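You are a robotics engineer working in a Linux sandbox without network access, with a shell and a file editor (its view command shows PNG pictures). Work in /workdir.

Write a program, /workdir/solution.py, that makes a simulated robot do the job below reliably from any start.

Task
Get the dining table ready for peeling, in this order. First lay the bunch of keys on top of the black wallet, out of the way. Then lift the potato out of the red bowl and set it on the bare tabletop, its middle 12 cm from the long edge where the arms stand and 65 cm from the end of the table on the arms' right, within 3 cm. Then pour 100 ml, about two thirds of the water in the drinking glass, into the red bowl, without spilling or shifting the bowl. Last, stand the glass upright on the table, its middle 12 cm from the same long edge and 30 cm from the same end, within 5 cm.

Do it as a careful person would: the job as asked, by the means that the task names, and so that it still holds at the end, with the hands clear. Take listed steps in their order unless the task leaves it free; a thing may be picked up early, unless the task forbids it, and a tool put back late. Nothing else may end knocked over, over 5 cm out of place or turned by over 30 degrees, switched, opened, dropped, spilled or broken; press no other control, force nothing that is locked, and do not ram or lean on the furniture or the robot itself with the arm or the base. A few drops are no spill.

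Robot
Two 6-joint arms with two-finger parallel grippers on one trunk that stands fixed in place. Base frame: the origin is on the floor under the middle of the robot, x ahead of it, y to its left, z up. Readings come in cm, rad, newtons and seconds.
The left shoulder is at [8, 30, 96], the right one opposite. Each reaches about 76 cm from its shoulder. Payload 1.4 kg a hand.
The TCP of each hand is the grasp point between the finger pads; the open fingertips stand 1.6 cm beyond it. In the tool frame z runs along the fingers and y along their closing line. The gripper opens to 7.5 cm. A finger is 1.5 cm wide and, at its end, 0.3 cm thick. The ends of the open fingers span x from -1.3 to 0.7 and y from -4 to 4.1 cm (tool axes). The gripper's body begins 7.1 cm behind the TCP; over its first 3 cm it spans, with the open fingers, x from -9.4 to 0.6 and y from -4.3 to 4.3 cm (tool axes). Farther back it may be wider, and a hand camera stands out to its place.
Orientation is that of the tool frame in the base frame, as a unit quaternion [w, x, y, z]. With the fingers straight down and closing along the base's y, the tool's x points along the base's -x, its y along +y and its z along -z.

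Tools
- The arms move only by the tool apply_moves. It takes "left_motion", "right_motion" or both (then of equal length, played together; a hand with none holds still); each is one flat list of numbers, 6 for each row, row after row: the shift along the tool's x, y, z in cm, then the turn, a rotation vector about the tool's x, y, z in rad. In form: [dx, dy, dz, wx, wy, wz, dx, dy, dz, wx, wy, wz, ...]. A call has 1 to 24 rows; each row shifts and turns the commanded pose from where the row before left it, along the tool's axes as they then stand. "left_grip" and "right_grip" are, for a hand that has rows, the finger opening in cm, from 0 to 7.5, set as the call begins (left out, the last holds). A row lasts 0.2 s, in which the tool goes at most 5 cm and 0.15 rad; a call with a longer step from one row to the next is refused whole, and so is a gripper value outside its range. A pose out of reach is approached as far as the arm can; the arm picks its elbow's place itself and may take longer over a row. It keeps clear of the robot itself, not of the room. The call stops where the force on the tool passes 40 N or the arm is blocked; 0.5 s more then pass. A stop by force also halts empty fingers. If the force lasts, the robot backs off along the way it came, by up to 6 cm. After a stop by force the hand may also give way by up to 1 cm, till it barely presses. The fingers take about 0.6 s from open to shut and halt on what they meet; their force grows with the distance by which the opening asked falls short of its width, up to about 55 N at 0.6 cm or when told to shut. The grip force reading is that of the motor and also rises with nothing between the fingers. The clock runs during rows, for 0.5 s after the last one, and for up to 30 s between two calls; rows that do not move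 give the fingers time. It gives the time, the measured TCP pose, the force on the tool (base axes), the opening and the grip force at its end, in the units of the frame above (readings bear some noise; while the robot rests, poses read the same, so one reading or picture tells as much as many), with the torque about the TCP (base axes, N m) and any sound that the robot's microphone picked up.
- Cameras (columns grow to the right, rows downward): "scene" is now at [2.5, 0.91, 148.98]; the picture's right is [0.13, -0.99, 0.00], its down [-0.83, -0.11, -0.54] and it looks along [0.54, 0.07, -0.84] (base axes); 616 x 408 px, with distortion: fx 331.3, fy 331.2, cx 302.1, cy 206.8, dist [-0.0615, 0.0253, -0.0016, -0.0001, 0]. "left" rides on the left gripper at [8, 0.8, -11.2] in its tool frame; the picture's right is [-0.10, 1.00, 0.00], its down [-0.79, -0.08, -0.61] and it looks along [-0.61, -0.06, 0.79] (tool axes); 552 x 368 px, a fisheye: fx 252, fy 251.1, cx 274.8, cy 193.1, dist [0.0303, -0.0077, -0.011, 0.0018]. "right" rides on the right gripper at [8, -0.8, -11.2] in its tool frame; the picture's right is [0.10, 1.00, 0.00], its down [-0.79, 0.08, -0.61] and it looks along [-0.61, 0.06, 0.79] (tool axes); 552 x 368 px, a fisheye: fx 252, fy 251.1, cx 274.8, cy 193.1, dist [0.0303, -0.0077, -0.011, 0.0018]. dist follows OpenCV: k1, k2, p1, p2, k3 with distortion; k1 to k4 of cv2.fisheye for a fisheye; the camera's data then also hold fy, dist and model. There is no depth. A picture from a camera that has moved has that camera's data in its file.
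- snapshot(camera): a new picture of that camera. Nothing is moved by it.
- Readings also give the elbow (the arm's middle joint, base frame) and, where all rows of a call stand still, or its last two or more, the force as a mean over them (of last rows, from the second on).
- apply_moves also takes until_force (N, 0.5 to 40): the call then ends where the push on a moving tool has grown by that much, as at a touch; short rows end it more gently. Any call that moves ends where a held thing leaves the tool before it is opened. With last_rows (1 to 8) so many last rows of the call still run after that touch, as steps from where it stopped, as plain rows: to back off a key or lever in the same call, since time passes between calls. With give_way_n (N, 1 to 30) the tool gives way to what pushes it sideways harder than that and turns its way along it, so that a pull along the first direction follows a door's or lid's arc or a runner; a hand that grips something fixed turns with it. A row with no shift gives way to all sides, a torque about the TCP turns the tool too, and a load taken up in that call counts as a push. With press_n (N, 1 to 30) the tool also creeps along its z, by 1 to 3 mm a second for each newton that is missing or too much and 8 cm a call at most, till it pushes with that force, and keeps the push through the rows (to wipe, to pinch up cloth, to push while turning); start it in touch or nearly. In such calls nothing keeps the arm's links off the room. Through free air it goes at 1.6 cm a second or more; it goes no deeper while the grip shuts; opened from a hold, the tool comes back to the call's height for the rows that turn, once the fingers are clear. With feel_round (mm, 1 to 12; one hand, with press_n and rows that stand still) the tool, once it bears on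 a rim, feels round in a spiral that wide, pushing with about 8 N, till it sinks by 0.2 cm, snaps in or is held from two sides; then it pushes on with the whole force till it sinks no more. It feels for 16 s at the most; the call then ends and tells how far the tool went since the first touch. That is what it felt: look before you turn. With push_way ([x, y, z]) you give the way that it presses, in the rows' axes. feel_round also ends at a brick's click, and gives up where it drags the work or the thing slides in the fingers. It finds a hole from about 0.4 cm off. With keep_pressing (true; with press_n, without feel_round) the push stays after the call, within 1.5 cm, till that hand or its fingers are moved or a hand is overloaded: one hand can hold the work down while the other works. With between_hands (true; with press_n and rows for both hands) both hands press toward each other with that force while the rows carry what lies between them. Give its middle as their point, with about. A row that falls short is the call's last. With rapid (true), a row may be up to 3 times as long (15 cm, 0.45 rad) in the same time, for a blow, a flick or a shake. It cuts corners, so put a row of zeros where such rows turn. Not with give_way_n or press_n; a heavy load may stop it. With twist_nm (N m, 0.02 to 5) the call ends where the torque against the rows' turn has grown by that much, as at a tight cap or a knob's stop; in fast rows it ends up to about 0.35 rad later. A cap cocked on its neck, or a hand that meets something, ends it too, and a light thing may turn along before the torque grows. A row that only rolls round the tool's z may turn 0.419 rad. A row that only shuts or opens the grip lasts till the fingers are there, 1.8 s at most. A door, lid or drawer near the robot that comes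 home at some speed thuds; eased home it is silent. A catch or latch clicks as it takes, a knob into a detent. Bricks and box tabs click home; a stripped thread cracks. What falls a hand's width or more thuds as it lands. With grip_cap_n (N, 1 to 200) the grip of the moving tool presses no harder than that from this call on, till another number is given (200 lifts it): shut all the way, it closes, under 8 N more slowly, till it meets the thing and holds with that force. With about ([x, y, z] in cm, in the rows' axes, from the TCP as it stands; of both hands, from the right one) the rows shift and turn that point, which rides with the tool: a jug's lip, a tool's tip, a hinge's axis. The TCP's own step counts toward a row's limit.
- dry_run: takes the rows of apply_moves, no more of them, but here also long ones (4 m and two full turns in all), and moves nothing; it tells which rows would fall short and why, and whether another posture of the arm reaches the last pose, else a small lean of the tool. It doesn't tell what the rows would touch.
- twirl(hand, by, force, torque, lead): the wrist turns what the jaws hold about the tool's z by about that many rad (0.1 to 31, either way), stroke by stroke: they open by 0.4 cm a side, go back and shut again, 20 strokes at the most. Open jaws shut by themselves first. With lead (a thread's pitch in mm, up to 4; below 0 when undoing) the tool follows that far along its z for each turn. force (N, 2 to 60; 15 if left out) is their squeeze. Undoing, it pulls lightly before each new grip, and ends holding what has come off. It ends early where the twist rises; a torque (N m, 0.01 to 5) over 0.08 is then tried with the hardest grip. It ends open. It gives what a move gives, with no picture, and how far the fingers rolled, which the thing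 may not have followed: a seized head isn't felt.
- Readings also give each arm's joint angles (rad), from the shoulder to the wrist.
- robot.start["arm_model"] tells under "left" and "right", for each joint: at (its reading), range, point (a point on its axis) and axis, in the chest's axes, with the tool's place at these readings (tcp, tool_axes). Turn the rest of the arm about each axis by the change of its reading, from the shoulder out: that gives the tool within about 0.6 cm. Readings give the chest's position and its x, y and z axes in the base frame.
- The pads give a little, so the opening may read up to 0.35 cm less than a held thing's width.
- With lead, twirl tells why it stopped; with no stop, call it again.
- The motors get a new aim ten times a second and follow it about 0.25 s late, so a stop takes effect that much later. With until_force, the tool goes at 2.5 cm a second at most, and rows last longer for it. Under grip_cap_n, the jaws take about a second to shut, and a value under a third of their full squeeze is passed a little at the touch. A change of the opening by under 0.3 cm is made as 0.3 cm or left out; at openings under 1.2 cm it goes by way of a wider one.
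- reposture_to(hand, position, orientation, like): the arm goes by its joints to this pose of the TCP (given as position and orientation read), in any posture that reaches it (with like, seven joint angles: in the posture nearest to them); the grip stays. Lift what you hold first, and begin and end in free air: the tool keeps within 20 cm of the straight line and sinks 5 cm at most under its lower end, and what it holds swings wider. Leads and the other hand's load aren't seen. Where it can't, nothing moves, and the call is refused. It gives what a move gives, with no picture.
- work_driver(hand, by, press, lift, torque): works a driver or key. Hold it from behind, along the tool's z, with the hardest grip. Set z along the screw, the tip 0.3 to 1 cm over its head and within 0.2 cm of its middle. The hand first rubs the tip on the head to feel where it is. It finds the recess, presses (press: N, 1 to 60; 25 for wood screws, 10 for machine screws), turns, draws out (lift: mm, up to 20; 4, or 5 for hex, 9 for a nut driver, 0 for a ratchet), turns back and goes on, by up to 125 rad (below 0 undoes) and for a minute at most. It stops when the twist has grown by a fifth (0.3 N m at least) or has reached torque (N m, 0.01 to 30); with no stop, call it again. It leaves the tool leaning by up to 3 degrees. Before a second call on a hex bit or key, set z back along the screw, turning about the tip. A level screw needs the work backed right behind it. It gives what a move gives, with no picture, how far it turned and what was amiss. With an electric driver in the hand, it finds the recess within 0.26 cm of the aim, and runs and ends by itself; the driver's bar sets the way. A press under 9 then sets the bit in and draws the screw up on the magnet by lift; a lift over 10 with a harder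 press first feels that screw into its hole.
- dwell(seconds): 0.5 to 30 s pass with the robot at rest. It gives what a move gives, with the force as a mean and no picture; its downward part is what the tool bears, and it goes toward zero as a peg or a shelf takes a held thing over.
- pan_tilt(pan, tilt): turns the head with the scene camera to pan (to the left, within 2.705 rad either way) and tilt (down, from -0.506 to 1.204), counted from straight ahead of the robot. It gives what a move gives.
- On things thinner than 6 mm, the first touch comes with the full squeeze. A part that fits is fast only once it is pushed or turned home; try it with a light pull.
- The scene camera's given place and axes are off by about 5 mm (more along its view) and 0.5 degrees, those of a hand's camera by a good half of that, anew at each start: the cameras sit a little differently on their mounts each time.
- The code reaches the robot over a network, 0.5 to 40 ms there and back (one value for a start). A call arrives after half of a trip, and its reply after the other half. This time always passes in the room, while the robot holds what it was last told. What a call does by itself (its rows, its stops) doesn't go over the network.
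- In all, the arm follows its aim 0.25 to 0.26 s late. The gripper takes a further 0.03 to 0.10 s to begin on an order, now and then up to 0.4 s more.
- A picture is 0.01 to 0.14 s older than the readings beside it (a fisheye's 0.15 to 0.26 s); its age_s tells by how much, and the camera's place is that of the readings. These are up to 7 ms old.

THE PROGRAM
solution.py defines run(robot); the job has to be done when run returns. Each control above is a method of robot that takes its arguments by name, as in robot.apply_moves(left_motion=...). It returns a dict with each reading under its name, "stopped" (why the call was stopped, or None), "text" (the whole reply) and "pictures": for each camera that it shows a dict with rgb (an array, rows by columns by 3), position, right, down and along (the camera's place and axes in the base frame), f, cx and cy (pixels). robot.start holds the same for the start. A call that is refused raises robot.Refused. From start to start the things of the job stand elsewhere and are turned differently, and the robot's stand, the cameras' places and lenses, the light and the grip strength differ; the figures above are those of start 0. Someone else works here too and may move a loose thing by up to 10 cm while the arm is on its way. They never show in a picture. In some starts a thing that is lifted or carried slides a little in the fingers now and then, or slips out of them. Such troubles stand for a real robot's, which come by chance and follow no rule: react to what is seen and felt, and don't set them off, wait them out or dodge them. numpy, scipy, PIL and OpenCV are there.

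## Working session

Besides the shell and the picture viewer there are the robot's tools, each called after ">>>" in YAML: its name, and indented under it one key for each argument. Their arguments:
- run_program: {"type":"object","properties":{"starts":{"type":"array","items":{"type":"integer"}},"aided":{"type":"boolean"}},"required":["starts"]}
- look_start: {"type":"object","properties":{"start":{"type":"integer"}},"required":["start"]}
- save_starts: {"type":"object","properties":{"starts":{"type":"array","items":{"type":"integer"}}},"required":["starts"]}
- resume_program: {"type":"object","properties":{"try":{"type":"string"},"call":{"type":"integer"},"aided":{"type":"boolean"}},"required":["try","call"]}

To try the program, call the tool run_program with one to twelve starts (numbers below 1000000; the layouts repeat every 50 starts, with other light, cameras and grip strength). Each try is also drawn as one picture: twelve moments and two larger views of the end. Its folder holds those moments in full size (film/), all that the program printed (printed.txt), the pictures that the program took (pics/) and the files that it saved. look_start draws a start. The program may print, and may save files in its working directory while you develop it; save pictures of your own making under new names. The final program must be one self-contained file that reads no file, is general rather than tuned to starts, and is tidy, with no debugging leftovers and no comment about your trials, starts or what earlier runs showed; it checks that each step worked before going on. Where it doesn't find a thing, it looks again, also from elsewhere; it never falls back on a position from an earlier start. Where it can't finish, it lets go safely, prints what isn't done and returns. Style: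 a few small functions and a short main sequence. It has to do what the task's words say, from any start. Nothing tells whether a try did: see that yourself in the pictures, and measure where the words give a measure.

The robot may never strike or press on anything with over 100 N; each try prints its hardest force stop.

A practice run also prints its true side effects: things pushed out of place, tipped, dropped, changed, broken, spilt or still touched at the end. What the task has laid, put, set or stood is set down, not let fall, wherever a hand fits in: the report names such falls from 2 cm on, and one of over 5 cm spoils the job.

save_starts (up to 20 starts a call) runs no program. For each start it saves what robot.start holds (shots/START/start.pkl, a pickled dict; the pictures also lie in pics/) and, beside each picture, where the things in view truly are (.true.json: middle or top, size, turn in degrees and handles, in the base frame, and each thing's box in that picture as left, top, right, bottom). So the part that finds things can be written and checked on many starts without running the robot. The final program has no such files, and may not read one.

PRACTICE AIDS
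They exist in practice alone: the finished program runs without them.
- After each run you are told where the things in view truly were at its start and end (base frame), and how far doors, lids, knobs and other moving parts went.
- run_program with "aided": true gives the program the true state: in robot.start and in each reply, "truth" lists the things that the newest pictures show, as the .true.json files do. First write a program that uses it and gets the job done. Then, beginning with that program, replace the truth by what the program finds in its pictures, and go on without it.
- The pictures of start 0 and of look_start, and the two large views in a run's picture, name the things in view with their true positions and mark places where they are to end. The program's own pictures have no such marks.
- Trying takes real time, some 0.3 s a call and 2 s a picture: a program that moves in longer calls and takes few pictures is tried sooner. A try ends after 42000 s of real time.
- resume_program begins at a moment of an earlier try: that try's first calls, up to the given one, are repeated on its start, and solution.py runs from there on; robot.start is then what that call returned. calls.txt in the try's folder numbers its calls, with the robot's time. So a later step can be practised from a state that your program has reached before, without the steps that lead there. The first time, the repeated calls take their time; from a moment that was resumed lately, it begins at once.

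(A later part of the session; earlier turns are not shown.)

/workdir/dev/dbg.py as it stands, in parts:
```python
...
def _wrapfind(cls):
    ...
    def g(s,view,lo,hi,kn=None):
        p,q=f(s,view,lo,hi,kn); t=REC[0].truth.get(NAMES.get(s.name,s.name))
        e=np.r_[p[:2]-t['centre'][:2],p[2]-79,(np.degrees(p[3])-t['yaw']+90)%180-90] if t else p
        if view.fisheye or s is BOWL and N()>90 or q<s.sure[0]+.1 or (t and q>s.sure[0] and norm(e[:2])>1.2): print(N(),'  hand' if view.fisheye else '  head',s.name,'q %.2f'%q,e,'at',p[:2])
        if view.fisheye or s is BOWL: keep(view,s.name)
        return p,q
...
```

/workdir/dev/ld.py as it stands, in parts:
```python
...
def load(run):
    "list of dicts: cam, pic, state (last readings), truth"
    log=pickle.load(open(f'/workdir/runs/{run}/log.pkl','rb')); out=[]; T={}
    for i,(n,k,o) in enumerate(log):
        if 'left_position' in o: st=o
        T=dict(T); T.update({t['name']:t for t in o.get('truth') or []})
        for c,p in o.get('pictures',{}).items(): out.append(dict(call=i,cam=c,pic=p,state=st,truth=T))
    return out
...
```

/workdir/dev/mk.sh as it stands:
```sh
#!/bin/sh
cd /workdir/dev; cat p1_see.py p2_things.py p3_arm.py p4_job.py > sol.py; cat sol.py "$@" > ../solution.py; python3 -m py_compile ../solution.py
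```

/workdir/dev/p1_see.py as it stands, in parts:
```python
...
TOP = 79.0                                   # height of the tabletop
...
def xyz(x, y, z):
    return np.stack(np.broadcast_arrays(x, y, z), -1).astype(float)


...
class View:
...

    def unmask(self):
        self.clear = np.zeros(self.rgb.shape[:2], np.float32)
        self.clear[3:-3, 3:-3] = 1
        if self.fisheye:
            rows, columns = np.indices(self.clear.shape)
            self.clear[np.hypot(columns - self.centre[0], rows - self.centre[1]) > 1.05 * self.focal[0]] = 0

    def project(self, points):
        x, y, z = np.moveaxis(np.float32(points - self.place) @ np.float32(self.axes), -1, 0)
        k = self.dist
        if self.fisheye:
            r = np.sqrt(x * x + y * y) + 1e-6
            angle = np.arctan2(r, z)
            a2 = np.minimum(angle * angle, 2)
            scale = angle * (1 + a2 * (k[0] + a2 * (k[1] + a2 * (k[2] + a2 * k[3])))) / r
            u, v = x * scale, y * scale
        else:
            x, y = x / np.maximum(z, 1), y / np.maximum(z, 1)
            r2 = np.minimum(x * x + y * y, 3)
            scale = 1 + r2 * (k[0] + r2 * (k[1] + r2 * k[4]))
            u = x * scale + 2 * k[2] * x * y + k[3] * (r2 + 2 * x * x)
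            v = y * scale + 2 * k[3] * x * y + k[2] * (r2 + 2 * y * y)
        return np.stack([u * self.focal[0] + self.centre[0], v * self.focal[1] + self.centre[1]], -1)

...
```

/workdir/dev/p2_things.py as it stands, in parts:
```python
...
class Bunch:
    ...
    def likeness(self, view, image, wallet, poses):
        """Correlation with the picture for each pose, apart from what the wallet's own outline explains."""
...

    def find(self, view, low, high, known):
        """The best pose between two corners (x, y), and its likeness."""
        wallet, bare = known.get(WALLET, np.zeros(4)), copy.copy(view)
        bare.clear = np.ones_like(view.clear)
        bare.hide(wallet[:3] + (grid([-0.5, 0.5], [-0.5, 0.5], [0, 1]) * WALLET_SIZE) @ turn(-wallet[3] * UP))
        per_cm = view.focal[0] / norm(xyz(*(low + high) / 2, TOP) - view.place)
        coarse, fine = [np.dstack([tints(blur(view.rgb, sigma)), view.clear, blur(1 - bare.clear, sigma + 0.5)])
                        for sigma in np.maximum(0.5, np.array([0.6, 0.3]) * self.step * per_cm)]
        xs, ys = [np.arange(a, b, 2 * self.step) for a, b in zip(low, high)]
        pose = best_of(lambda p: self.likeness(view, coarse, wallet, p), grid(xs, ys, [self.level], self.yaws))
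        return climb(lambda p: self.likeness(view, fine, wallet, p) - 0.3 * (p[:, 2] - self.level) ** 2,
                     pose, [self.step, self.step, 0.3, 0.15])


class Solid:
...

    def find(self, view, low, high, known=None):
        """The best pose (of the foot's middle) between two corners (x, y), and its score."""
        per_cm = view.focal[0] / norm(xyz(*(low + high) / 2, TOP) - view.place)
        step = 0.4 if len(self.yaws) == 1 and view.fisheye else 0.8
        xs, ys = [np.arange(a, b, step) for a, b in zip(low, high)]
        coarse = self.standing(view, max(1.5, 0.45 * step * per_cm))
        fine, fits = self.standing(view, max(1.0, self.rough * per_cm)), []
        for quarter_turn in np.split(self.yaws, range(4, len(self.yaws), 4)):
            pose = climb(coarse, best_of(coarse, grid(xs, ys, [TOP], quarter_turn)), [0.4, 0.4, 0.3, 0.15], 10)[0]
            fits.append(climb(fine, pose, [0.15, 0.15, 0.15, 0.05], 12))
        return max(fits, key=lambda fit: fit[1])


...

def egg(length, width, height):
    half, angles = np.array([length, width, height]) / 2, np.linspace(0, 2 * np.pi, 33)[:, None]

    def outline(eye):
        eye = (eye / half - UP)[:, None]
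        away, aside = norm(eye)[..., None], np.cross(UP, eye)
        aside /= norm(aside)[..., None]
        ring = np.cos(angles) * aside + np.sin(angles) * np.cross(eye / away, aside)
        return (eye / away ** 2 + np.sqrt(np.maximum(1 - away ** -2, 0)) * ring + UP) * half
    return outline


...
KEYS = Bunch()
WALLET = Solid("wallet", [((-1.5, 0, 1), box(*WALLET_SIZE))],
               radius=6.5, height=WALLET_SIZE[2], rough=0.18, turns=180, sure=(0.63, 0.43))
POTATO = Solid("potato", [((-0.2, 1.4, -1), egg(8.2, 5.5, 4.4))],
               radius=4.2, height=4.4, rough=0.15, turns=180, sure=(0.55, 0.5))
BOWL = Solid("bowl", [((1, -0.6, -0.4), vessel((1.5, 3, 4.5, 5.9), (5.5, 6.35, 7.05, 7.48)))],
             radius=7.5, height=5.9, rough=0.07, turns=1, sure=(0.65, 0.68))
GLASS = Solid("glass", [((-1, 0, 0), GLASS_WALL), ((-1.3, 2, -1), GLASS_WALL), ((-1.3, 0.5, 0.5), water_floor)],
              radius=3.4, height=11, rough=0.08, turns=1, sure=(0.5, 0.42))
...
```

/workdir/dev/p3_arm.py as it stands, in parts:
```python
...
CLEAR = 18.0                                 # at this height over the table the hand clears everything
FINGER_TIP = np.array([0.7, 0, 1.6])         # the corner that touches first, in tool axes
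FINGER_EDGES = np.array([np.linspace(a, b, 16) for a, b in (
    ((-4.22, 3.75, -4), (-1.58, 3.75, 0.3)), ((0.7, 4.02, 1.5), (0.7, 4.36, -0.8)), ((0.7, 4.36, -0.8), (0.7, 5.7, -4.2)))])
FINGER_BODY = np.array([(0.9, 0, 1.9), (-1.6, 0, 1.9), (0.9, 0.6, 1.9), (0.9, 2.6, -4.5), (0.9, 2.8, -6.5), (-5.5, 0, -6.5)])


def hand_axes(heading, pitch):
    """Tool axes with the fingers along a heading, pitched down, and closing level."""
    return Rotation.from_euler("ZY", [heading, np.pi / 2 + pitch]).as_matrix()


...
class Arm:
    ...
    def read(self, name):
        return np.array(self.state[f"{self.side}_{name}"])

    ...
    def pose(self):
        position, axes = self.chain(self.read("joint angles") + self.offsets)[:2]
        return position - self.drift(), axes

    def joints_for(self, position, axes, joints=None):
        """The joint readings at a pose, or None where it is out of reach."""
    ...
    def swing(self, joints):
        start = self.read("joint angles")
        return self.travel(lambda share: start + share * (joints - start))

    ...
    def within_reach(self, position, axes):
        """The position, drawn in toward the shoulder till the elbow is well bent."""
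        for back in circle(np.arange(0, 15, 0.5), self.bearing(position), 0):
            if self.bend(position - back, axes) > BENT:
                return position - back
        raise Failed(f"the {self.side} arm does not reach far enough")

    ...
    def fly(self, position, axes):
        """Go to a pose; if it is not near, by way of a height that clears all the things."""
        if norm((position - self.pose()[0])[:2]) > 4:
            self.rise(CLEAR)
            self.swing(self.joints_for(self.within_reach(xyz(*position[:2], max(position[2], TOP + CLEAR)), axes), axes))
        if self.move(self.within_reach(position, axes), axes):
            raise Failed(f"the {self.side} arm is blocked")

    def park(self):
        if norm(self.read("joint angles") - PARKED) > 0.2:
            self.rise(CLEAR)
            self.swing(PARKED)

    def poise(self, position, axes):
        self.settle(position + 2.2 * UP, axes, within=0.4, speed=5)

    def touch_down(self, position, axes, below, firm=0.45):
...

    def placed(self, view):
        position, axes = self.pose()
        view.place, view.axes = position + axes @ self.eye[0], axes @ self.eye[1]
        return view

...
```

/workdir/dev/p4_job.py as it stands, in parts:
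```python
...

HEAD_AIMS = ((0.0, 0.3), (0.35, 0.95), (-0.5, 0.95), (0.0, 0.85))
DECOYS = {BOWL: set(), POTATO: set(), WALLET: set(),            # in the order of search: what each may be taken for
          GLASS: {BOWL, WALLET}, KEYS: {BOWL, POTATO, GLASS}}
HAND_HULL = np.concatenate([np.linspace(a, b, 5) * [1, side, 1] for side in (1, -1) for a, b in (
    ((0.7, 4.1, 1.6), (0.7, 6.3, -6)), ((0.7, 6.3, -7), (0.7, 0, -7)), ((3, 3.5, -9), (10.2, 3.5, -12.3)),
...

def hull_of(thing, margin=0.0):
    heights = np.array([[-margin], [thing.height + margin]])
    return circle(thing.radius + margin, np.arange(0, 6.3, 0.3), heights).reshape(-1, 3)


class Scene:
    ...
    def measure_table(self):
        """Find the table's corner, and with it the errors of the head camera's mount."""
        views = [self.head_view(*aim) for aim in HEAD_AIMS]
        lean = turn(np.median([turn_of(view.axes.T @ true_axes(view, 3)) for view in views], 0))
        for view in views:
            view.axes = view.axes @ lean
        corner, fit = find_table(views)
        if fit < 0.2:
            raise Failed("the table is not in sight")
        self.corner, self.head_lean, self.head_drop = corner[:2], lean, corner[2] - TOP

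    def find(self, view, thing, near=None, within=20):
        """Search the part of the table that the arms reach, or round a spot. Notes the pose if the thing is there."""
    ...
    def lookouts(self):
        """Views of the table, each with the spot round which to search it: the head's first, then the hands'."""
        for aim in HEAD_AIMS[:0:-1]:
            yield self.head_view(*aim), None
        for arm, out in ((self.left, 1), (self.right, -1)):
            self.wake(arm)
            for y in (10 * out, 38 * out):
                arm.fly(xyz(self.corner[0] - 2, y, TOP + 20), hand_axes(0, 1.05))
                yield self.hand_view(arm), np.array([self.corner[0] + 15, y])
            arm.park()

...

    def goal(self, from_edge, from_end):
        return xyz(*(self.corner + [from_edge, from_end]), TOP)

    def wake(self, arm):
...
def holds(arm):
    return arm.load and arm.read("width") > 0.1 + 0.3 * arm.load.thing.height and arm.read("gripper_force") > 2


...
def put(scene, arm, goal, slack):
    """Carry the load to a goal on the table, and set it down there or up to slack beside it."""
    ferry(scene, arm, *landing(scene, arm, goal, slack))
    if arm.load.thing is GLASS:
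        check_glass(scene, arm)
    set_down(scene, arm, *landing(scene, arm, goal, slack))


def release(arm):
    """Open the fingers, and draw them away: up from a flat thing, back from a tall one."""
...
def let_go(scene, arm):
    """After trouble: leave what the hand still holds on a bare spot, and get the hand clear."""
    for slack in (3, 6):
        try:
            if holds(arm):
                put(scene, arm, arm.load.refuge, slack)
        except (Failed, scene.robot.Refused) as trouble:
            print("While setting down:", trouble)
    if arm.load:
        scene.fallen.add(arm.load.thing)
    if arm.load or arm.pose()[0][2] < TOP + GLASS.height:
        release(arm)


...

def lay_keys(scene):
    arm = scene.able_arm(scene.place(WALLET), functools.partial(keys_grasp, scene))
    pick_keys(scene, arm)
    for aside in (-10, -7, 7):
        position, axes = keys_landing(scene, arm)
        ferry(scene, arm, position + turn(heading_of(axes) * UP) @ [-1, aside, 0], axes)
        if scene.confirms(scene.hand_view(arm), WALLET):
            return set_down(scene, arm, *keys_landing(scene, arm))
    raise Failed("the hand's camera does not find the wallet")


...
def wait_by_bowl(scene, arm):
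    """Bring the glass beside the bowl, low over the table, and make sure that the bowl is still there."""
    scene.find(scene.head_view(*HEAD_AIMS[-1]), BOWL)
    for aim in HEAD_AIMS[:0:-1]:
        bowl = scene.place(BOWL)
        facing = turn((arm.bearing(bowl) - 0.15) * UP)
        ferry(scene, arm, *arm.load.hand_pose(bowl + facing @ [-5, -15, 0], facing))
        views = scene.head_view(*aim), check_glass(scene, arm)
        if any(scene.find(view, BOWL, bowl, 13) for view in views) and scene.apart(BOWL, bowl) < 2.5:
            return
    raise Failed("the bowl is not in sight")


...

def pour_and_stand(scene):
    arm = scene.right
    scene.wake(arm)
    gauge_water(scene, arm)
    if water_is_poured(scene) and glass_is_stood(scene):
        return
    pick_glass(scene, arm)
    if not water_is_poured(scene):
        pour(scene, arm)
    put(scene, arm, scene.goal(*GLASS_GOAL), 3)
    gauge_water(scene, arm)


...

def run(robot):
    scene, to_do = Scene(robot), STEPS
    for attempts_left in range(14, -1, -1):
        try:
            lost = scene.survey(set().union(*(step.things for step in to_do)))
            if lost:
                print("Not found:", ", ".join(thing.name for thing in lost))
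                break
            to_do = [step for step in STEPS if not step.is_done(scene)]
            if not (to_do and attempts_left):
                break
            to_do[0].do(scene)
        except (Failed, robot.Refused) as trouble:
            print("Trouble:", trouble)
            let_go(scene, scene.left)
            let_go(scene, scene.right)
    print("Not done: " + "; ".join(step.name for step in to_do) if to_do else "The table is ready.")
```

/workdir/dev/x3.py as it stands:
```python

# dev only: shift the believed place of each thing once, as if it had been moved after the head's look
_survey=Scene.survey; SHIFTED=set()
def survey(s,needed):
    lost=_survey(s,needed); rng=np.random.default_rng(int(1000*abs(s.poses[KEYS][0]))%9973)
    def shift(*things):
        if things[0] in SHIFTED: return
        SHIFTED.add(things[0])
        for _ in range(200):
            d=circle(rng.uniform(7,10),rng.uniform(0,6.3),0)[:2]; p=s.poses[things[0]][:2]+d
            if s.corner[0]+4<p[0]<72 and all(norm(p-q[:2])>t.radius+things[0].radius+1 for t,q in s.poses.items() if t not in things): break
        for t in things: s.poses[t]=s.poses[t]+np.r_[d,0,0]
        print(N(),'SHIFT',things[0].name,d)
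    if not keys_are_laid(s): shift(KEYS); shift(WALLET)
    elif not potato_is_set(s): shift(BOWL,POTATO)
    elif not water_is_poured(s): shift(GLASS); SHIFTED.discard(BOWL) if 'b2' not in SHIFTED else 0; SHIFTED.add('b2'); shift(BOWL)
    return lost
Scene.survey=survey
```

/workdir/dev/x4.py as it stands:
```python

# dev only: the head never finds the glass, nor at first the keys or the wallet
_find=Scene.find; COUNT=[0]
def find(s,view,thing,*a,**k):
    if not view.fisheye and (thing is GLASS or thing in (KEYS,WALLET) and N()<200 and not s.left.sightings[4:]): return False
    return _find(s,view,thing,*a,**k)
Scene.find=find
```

```bash
cd /workdir/dev; python3 - <<'E'
def rep(a,b,n=1):
    global s
    assert s.count(a)==n,(a,s.count(a))
    s=s.replace(a,b)
s=open('p1_see.py').read()
rep('''    def project(self, points):
''','''    def project(self, points):
        """The pixels (column, row) of points in space."""
''')
rep('''    def unmask(self):
''','''    def unmask(self):
        """Clear all of the picture but its border."""
''')
open('p1_see.py','w').write(s)

s=open('p2_things.py').read()
rep('''    def find(self, view, low, high, known):
        """The best pose between two corners (x, y), and its likeness."""''','''    def find(self, view, low, high, known):
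        """The best pose between two corners (x, y), given the known poses of other things, and its likeness."""''')
rep('''    def find(self, view, low, high, known=None):''','''    def find(self, view, low, high, _known):''')
rep('''def egg(length, width, height):
''','''def egg(length, width, height):
    """The outline of an ellipsoid."""
''')
open('p2_things.py','w').write(s)

s=open('p3_arm.py').read()
a=s.index('FINGER_EDGES ='); b=s.index('\n\ndef hand_axes')
s=s[:a]+'''FINGER_EDGES = np.array([np.linspace(a, b, 16) for a, b in (
    ((-4.22, 3.75, -4), (-1.58, 3.75, 0.3)), ((0.7, 4.02, 1.5), (0.7, 4.36, -0.8)),
    ((0.7, 4.36, -0.8), (0.7, 5.7, -4.2)))])
FINGER_BODY = np.array([(0.9, 0, 1.9), (-1.6, 0, 1.9), (0.9, 0.6, 1.9),
                        (0.9, 2.6, -4.5), (0.9, 2.8, -6.5), (-5.5, 0, -6.5)])
'''+s[b:]
rep('''            self.swing(self.joints_for(self.within_reach(xyz(*position[:2], max(position[2], TOP + CLEAR)), axes), axes))
''','''            above = self.within_reach(xyz(*position[:2], max(position[2], TOP + CLEAR)), axes)
            self.swing(self.joints_for(above, axes))
''')
rep('''    def poise(self, position, axes):
''','''    def poise(self, position, axes):
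        """Come to rest just above a pose."""
''')
rep('''    def park(self):
''','''    def park(self):
        """Swing the arm aside, clear of the table and out of the head's view."""
''')
rep('''    def placed(self, view):
''','''    def placed(self, view):
        """Put the latest view's camera where the hand truly is."""
''')
open('p3_arm.py','w').write(s)

s=open('p4_job.py').read()
rep('''HEAD_AIMS = ((0.0, 0.3), (0.35, 0.95), (-0.5, 0.95), (0.0, 0.85))
DECOYS = {BOWL: set(), POTATO: set(), WALLET: set(),            # in the order of search: what each may be taken for
          GLASS: {BOWL, WALLET}, KEYS: {BOWL, POTATO, GLASS}}
''','''ROOM_AIM, TABLE_AIMS = (0.0, 0.3), ((0.0, 0.85), (-0.5, 0.95), (0.35, 0.95))     # the head's pan and tilt
# The things in the order of search, each with those that could be taken for it.
DECOYS = {BOWL: set(), POTATO: set(), WALLET: set(), GLASS: {BOWL, WALLET}, KEYS: {BOWL, POTATO, GLASS}}
''')
rep('for aim in HEAD_AIMS]','for aim in (ROOM_AIM, *TABLE_AIMS[::-1])]')
rep('HEAD_AIMS[:0:-1]','TABLE_AIMS',2)
rep('HEAD_AIMS[-1]','TABLE_AIMS[0]')
rep('''    for slack in (3, 6):
        try:
            if holds(arm):
                put(scene, arm, arm.load.refuge, slack)
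        except (Failed, scene.robot.Refused) as trouble:
            print("While setting down:", trouble)
    if arm.load:
        scene.fallen.add(arm.load.thing)
    if arm.load or arm.pose()[0][2] < TOP + GLASS.height:
        release(arm)
''','''    for slack in (3, 6):
        if holds(arm):
            with contextlib.suppress(Failed, scene.robot.Refused):
                put(scene, arm, arm.load.refuge, slack)
    if arm.load:
        scene.fallen.add(arm.load.thing)
    if arm.load or arm.pose()[0][2] < TOP + GLASS.height:
        with contextlib.suppress(Failed, scene.robot.Refused):
            release(arm)
''')
rep('''def lay_keys(scene):
''','''def lay_keys(scene):
    """Pick up the keys, stop beside the wallet to see just where it is, and lay them on it."""
''')
rep('''def pour_and_stand(scene):
''','''def pour_and_stand(scene):
    """Gauge the water, pour what is still due, stand the glass in its place and gauge it again."""
''')
rep('''def run(robot):
''','''def run(robot):
    """Look at the table, work on the first step that is not done, and look again."""
''')
rep('''def hull_of(thing, margin=0.0):
''','''def hull_of(thing, margin=0.0):
    """Points on an upright cylinder round a thing, from its foot."""
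''')
rep('''    def goal(self, from_edge, from_end):
''','''    def goal(self, from_edge, from_end):
        """A spot on the table, so far from its near edge and from its right end."""
''')
open('p4_job.py','w').write(s)
E
sed -i 's/keep(view,s.name)$/keep(view,s.name)/' dbg.py; ./mk.sh dbg.py x4.py; awk 'length>120{print FILENAME": "FNR": "length}' p[1-4]_*.py
```

```text
(no output)
```

>>> run_program:
  starts: [212,213,214,215]
  aided: true

```text
start 212: the program ran to its end; ended at 412 s after 242 calls; force stops 0; side effects: none; picture: runs/045_start212/film.png
truly, at the start (base frame, cm): bunch of keys middle [58.8, 16.9, 79.3], turned -148.0 degrees; wallet middle [71.1, 28.3, 79.9], turned 84.0 degrees; potato middle [66.0, -18.0, 81.7], turned 180.0 degrees; dining table top [92.0, 5.0, 79.0], turned -180.0 degrees; glass middle [74.3, -34.9, 84.5], turned 173.0 degrees; bowl middle [66.0, -18.0, 82.0], turned -180.0 degrees
truly, at the end (base frame, cm): bunch of keys middle [72.0, 27.7, 81.1], turned -111.0 degrees; wallet middle [71.1, 28.1, 79.9], turned 84.0 degrees; potato middle [63.4, -0.1, 81.2], turned -149.0 degrees; dining table top [92.0, 5.0, 79.0], turned -180.0 degrees; glass middle [63.6, -35.1, 84.5], turned 173.0 degrees; bowl middle [66.0, -18.0, 82.0], turned -180.0 degrees
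 74.17 -35.12]
60   hand keys q 0.73 [-0.04  0.04  0.44  1.1 ] at [58.76 16.94]
66 took keys left tcp-truth [0.85 0.7  1.23] then [ 0.1  -0.17 -0.08] w 4.46 pitch 41 delta 248
71   hand wallet q 0.69 [ 0.36 -0.07  0.05  1.5 ] at [71.46 28.23]
78 set down at [72.03 29.18 82.25]
84   head wallet q 0.70 [ 0.2  -0.02 -0.01 -1.22] at [71.3  28.08]
95   hand glass q 0.14 [-1.54 52.76 -0.19 11.75] at [72.76 17.86]
99   hand glass q 0.16 [-2.99 75.68  0.11  7.38] at [71.31 40.78]
105   hand glass q 0.18 [-8.03  6.35 -0.08  7.18] at [ 66.27 -28.55]
109   hand glass q 0.68 [-0.17 -0.14  0.15  3.23] at [ 74.13 -35.04]
115   hand bowl q 0.87 [ 0.16  0.25 -0.06  0.08] at [ 66.16 -17.75]
120 took potato right tcp-truth [0.35 0.35 0.71] then [ 0.02  0.04 -0.39] w 5.57 pitch 43 delta 183
130 set down at [63.08  0.08 81.53]
136   head bowl q 0.86 [0.27 0.05 0.05 5.92] at [ 66.27 -17.95]
136   head wallet q 0.70 [ 0.18 -0.01 -0.01 -1.14] at [71.28 28.09]
147   hand glass q 0.15 [-1.43 53.08 -0.11  2.25] at [72.87 18.18]
151   hand glass q 0.15 [-2.62 79.72  0.1  -3.65] at [71.68 44.82]
157   hand glass q 0.22 [-12.55  34.42   0.03  12.53] at [61.75 -0.48]
161   hand glass q 0.67 [-0.19 -0.15  0.07 -0.82] at [ 74.11 -35.05]
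167   hand glass q 0.69 [ 0.12 -0.04  0.14  1.6 ] at [ 74.42 -34.94]
167   level 7.19 q 0.76 ml 147.1
170   hand glass q 0.69 [-0.05  0.16 -0.07  4.93] at [ 74.25 -34.74]
175 took glass right tcp-truth [-0.    0.21  0.7 ] then [-0.03 -0.06 -0.14] w 6.38 pitch 24 delta 177
180   held slide [ 0.59  0.16 -0.17] q 0.39 tilt 0.7 0 err [0.4  0.15 0.04]
183   head bowl q 0.86 [ 0.21  0.    0.06 -9.21] at [ 66.21 -18.  ]
189   held slide [-0.04 -0.08 -0.02] q 0.42 tilt 0.2 2 err [ 0.11 -0.01 -0.2 ]
189   head bowl q 0.87 [0.21 0.   0.05 0.99] at [ 66.21 -18.  ]
189 path [0.2 1.1] elbow 1.03 foot [5.47 0.16 3.03]
200   held slide [0.09 0.03 0.08] q 0.42 tilt 0.8 2 err [ 0.21 -0.01 -0.11]
208 set down at [ 62.56 -34.97  85.22]
211   hand glass q 0.67 [-0.01  0.2  -0.13  2.4 ] at [ 63.59 -34.9 ]
211   level 3.25 q 0.47 ml 51.6
216   head bowl q 0.84 [-0.19  0.04  0.07  9.78] at [ 65.81 -17.96]
216   head wallet q 0.70 [ 0.11 -0.   -0.01 -2.46] at [71.21 28.1 ]
227   hand glass q 0.16 [ 8.64 32.56  0.    8.6 ] at [72.24 -2.54]
231   hand glass q 0.14 [-10.6   89.09   0.07  13.74] at [53.   53.99]
237   hand glass q 0.21 [-1.78 34.51  0.07  5.27] at [61.82 -0.59]
241   hand glass q 0.64 [ 0.09 -0.11 -0.21  8.09] at [ 63.69 -35.21]
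The table is ready.
calls 242 cpu 36

start 213: the program ran to its end; ended at 407 s after 246 calls; force stops 0; side effects: none; picture: runs/045_start213/film.png
truly, at the start (base frame, cm): bunch of keys middle [63.9, 13.4, 79.3], turned -101.0 degrees; wallet middle [60.5, 28.3, 79.9], turned -76.0 degrees; potato middle [61.0, -18.0, 81.7], turned 180.0 degrees; dining table top [87.0, 5.0, 79.0], turned -180.0 degrees; glass middle [50.8, -46.6, 84.5], turned 167.0 degrees; bowl middle [61.0, -18.0, 82.0], turned -180.0 degrees; charging plug middle [79.8, 25.4, 79.4], turned -108.0 degrees
truly, at the end (base frame, cm): bunch of keys middle [61.3, 27.6, 81.1], turned -104.0 degrees; wallet middle [60.5, 28.4, 79.9], turned -76.0 degrees; potato middle [58.8, -0.4, 81.2], turned -150.0 degrees; dining table top [87.0, 5.0, 79.0], turned -180.0 degrees; glass middle [59.3, -35.0, 84.5], turned -176.0 degrees; bowl middle [61.0, -18.0, 82.0], turned 180.0 degrees
5]
50   hand glass q 0.17 [-3.06 53.31  0.03 21.23] at [47.74  6.71]
54   hand glass q 0.59 [-0.09 -0.17  0.11 11.91] at [ 50.71 -46.77]
60   hand keys q 0.84 [ 0.05 -0.06  0.48  1.08] at [63.95 13.34]
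66 took keys left tcp-truth [-0.02  0.54  1.36] then [ 0.26 -0.06 -0.  ] w 4.44 pitch 41 delta 248
71   hand wallet q 0.70 [ 0.18 -0.17 -0.04  1.5 ] at [60.68 28.13]
79 set down at [60.99 28.6  82.46]
85   head potato q 0.88 [ 1.51 -0.4   0.01 -1.27] at [ 62.51 -18.4 ]
96   hand glass q 0.19 [17.26 65.62 -0.22 18.1 ] at [68.06 19.02]
100   hand glass q 0.19 [28.39 71.75 -0.2  13.33] at [79.19 25.15]
106   hand glass q 0.16 [-0.82 53.21 -0.03 12.02] at [49.98  6.61]
110   hand glass q 0.59 [-0.1 -0.2  0.1 15.9] at [ 50.7 -46.8]
116   hand bowl q 0.82 [-0.06  0.09  0.06  3.78] at [ 60.94 -17.91]
121 took potato right tcp-truth [0.39 0.17 0.73] then [-0.28 -0.09 -0.5 ] w 5.57 pitch 43 delta 181
131 set down at [58.7  -0.07 81.43]
137   head bowl q 0.89 [ 0.6  -0.22  0.06 -3.05] at [ 61.6  -18.22]
148   hand glass q 0.19 [16.9  65.72  0.04 15.7 ] at [67.7  19.12]
152   hand glass q 0.23 [30.73 72.19  0.1   7.14] at [81.53 25.59]
158   hand glass q 0.21 [ 6.33 45.76  0.01 12.74] at [57.13 -0.84]
162   hand glass q 0.59 [-0.15 -0.21  0.12 18.49] at [ 50.65 -46.81]
167   hand glass q 0.55 [ 0.1  -0.33 -0.08 13.13] at [ 50.9  -46.93]
167   level 7.36 q 0.72 ml 151.6
170   hand glass q 0.56 [-0.19 -0.06 -0.01 10.8 ] at [ 50.61 -46.66]
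175 took glass right tcp-truth [-0.   -0.31 -0.12] then [ 0.07 -0.03  0.03] w 6.26 pitch 27 delta 188
180   held slide [-0.16  0.05  0.03] q 0.44 tilt 0.4 1 err [-0.38 -0.12  0.17]
183   head bowl q 0.89 [ 0.27 -0.37  0.09 -4.01] at [ 61.27 -18.37]
189   held slide [-0.18  0.    0.14] q 0.40 tilt 1.4 2 err [-0.43 -0.01  0.1 ]
189   head bowl q 0.89 [ 0.23 -0.38  0.09 -6.53] at [ 61.23 -18.38]
189 path [0.21 1.1 ] elbow 1.36 foot [4.97 0.   2.16]
200   held slide [-0.2  -0.01 -0.01] q 0.41 tilt 0.8 3 err [-0.43 -0.23  0.02]
210 set down at [ 58.89 -35.16  84.41]
215   hand glass q 0.62 [-0.13  0.11 -0.04 -2.01] at [ 59.17 -34.89]
215   level 3.57 q 0.63 ml 58.8
220   head bowl q 0.86 [ 0.16 -0.03  0.06  0.82] at [ 61.16 -18.03]
231   hand glass q 0.19 [ -2.16  35.13  -0.01 -16.63] at [57.14  0.13]
235   hand glass q 0.20 [ 22.1   61.03   0.12 -11.75] at [81.4  26.03]
241   hand glass q 0.20 [-2.05 34.73 -0.09 -9.01] at [57.25 -0.27]
245   hand glass q 0.61 [-0.07 -0.22 -0.15  3.24] at [ 59.23 -35.22]
The table is ready.
calls 246 cpu 36

start 214: the program ran to its end; ended at 502 s after 307 calls; force stops 0; side effects: none; picture: runs/045_start214/film.png
truly, at the start (base frame, cm): bunch of keys middle [57.6, 0.2, 79.3], turned 108.0 degrees; wallet middle [61.3, 20.2, 79.9], turned 105.0 degrees; potato middle [61.0, -18.0, 81.7], turned 180.0 degrees; dining table top [87.0, 5.0, 79.0], turned -180.0 degrees; glass middle [64.2, -31.4, 84.5], turned -73.0 degrees; bowl middle [61.0, -18.0, 82.0], turned -180.0 degrees; charging plug middle [79.8, 25.4, 79.4], turned -108.0 degrees
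truly, at the end (base frame, cm): bunch of keys middle [62.8, 20.3, 81.1], turned 101.0 degrees; wallet middle [61.3, 20.3, 79.9], turned 105.0 degrees; potato middle [58.2, 0.6, 81.2], turned -147.0 degrees; dining table top [87.0, 5.0, 79.0], turned -180.0 degrees; glass middle [58.7, -34.7, 84.5], turned -110.0 degrees; bowl middle [61.0, -18.0, 82.0], turned 180.0 degrees
0.05 77.35] at [73.89 28.87]
146   hand glass q 0.18 [15.7  56.78 -0.23 81.46] at [79.9  25.38]
152   hand glass q 0.58 [ 0.02  0.29  0.02 77.02] at [ 64.22 -31.11]
158   hand glass q 0.57 [-0.19  0.05 -0.11 72.85] at [ 64.01 -31.35]
158   level 7.25 q 0.75 ml 148.7
161   hand glass q 0.61 [-0.06  0.14 -0.27 69.15] at [ 64.14 -31.26]
166 took glass right tcp-truth [-0.09  0.2  -0.39] then [ 0.01  0.05 -0.02] w 6.26 pitch 27 delta 265
171   held slide [ 0.09 -0.09 -0.12] q 0.35 tilt 0.6 1 err [0.07 0.19 0.12]
174   head bowl q 0.91 [-0.05  0.36  0.07 -2.28] at [ 60.95 -17.64]
180   held slide [ 0.19  0.06 -4.23] q 0.46 tilt 4.3 2 err [ 0.07  0.21 -0.11]
180   head bowl q 0.92 [-0.04  0.35  0.07 -3.74] at [ 60.96 -17.65]
Trouble: the glass has slid too far down in the fingers
185   held slide [0.1  0.03 0.09] q 0.52 tilt 0.2 2 err [ 0.13  0.18 -0.02]
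195 set down at [ 57.79 -34.52  88.33]
200   head bowl q 0.91 [-0.04  0.36  0.07 -3.79] at [ 60.96 -17.64]
211   hand glass q 0.20 [ 15.11  63.72   0.   -67.33] at [73.71 29.12]
215   hand glass q 0.17 [ 22.22  59.89  -0.17 -65.56] at [80.82 25.29]
221   hand glass q 0.21 [ -2.07  34.34  -0.07 -71.56] at [56.53 -0.26]
225   hand glass q 0.59 [ -0.29  -0.27  -0.26 -77.88] at [ 58.31 -34.87]
230   hand glass q 0.64 [ -0.04   0.04  -0.24 -68.52] at [ 58.56 -34.56]
230   level 7.30 q 0.73 ml 150.1
233   hand glass q 0.63 [ -0.12   0.12  -0.2  -76.88] at [ 58.48 -34.48]
238 took glass right tcp-truth [ 0.05  0.3  -0.15] then [ 0.03 -0.03 -0.05] w 6.07 pitch 27 delta 258
243   held slide [-0.08 -0.09 -0.08] q 0.47 tilt 0.0 1 err [-0.12  0.12  0.05]
246   head bowl q 0.91 [-0.17  0.31  0.09  0.66] at [ 60.83 -17.69]
252   held slide [-0.05 -0.06 -0.08] q 0.43 tilt 0.2 1 err [-0.05 -0.12  0.02]
252   head bowl q 0.91 [-0.18  0.31  0.1  14.21] at [ 60.82 -17.69]
252 path [0.22 1.1 ] elbow 1.53 foot [ 4.81 -0.    2.24]
262   held slide [-0.04 -0.05 -0.06] q 0.47 tilt 0.5 0 err [-0.08 -0.15  0.02]
271 set down at [ 58.15 -34.48  84.3 ]
276   hand glass q 0.64 [  0.03  -0.15  -0.35 -67.94] at [ 58.73 -34.85]
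276   level 3.17 q 0.44 ml 49.7
281   head bowl q 0.87 [-0.4   0.52  0.07 -5.62] at [ 60.6  -17.48]
292   hand glass q 0.19 [  9.01  37.86  -0.18 -71.3 ] at [67.71  3.16]
296   hand glass q 0.20 [ 22.57  59.68   0.02 -73.88] at [81.27 24.98]
302   hand glass q 0.21 [ -2.14  34.47  -0.05 -60.34] at [56.56 -0.23]
306   hand glass q 0.59 [ -0.09  -0.37  -0.3  -67.48] at [ 58.61 -35.07]
The table is ready.
calls 307 cpu 43

start 215: the program ran to its end; ended at 405 s after 241 calls; force stops 0; side effects: none; picture: runs/045_start215/film.png
truly, at the start (base frame, cm): bunch of keys middle [54.1, 5.4, 79.3], turned 168.0 degrees; wallet middle [61.5, 17.8, 79.9], turned -53.0 degrees; potato middle [61.0, -13.0, 81.7], turned 180.0 degrees; dining table top [87.0, 10.0, 79.0], turned -180.0 degrees; glass middle [62.4, -38.3, 84.5], turned -90.0 degrees; bowl middle [61.0, -13.0, 82.0], turned -180.0 degrees; charging plug middle [79.8, 30.4, 79.4], turned -108.0 degrees
truly, at the end (base frame, cm): bunch of keys middle [61.8, 17.8, 81.1], turned -171.0 degrees; wallet middle [61.5, 17.8, 79.9], turned -54.0 degrees; potato middle [58.3, 5.7, 81.2], turned -144.0 degrees; dining table top [87.0, 10.0, 79.0], turned -180.0 degrees; glass middle [59.4, -29.3, 84.5], turned -75.0 degrees; bowl middle [61.0, -13.0, 82.0], turned 180.0 degrees
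and keys q 0.87 [-0.15  0.08  0.51  1.75] at [53.95  5.48]
39   hand glass q 0.39 [18.02 67.63  0.33 85.79] at [80.42 29.33]
50   hand glass q 0.24 [-10.38  43.32   0.08 -81.97] at [52.02  5.02]
54   hand glass q 0.69 [ -0.25  -0.3   -0.17 -87.53] at [ 62.15 -38.6 ]
60   hand keys q 0.70 [-0.44 -0.12  0.47 -0.03] at [53.66  5.28]
66 took keys left tcp-truth [ 0.32 -0.27  1.28] then [ 0.05 -0.11 -0.03] w 4.28 pitch 41 delta 200
71   hand wallet q 0.64 [-0.38 -0.27  0.06  1.7 ] at [61.12 17.53]
78 set down at [61.98 17.55 82.35]
95   hand glass q 0.17 [18.11 67.56 -0.01 87.46] at [80.51 29.26]
99   hand glass q 0.36 [17.63 67.89  0.31 85.38] at [80.03 29.59]
105   hand glass q 0.13 [-14.61  21.18  -0.07 -87.76] at [ 47.79 -17.12]
109   hand glass q 0.69 [ -0.08  -0.24  -0.11 -89.82] at [ 62.32 -38.54]
115   hand bowl q 0.86 [0.06 0.09 0.18 2.92] at [ 61.06 -12.91]
120 took potato right tcp-truth [0.44 0.14 0.75] then [-0.2  -0.09 -0.41] w 5.59 pitch 43 delta 182
130 set down at [58.48  5.42 81.55]
136   head bowl q 0.87 [ 0.28  0.14  0.09 -7.23] at [ 61.28 -12.86]
147   hand glass q 0.19 [-5.86 43.86  0.01 89.32] at [56.54  5.56]
151   hand glass q 0.35 [ 17.94  67.42   0.42 -87.  ] at [80.34 29.12]
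157   hand glass q 0.25 [-5.72 43.2  -0.13 85.66] at [56.68  4.9 ]
161   hand glass q 0.68 [-0.11 -0.27 -0.11 85.28] at [ 62.29 -38.57]
166   hand glass q 0.71 [-0.03 -0.02 -0.09 89.89] at [ 62.37 -38.32]
166   level 7.31 q 0.79 ml 150.4
169   hand glass q 0.69 [ -0.25   0.05   0.02 -89.44] at [ 62.15 -38.25]
174 took glass right tcp-truth [ 0.01 -0.   -0.04] then [-0.02 -0.03 -0.11] w 6.22 pitch 26 delta 279
179   held slide [-0.05  0.01  0.06] q 0.43 tilt 0.2 2 err [-0.34 -0.11  0.24]
182   head bowl q 0.88 [ 0.4   0.13  0.09 -1.22] at [ 61.4  -12.87]
188   held slide [0.02 0.   0.05] q 0.38 tilt 0.8 2 err [-0.3   0.07  0.16]
188   head bowl q 0.88 [-0.03 -0.07  0.08  7.52] at [ 60.97 -13.07]
188 path [0.3 1.1] elbow 1.43 foot [4.89 0.   2.19]
199   held slide [-0.03 -0.02  0.01] q 0.37 tilt 0.3 2 err [-0.4  -0.33  0.1 ]
208 set down at [ 58.56 -29.65  84.35]
213   hand glass q 0.67 [-0.26 -0.12 -0.07 79.44] at [ 59.14 -29.42]
213   level 3.52 q 0.75 ml 57.6
218   head bowl q 0.84 [-0.13  0.32  0.08  8.72] at [ 60.87 -12.68]
229   hand glass q 0.17 [21.06 59.17 -0.03 75.87] at [80.46 29.87]
233   hand glass q 0.35 [20.96 58.54  0.26 72.14] at [80.36 29.24]
239   hand glass q 0.70 [-0.27  0.38 -0.08 75.42] at [ 59.13 -28.92]
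The table is ready.
calls 241 cpu 35
```

```bash
cd /workdir/dev; ./mk.sh dbg.py x3.py
```

```text
(no output)
```

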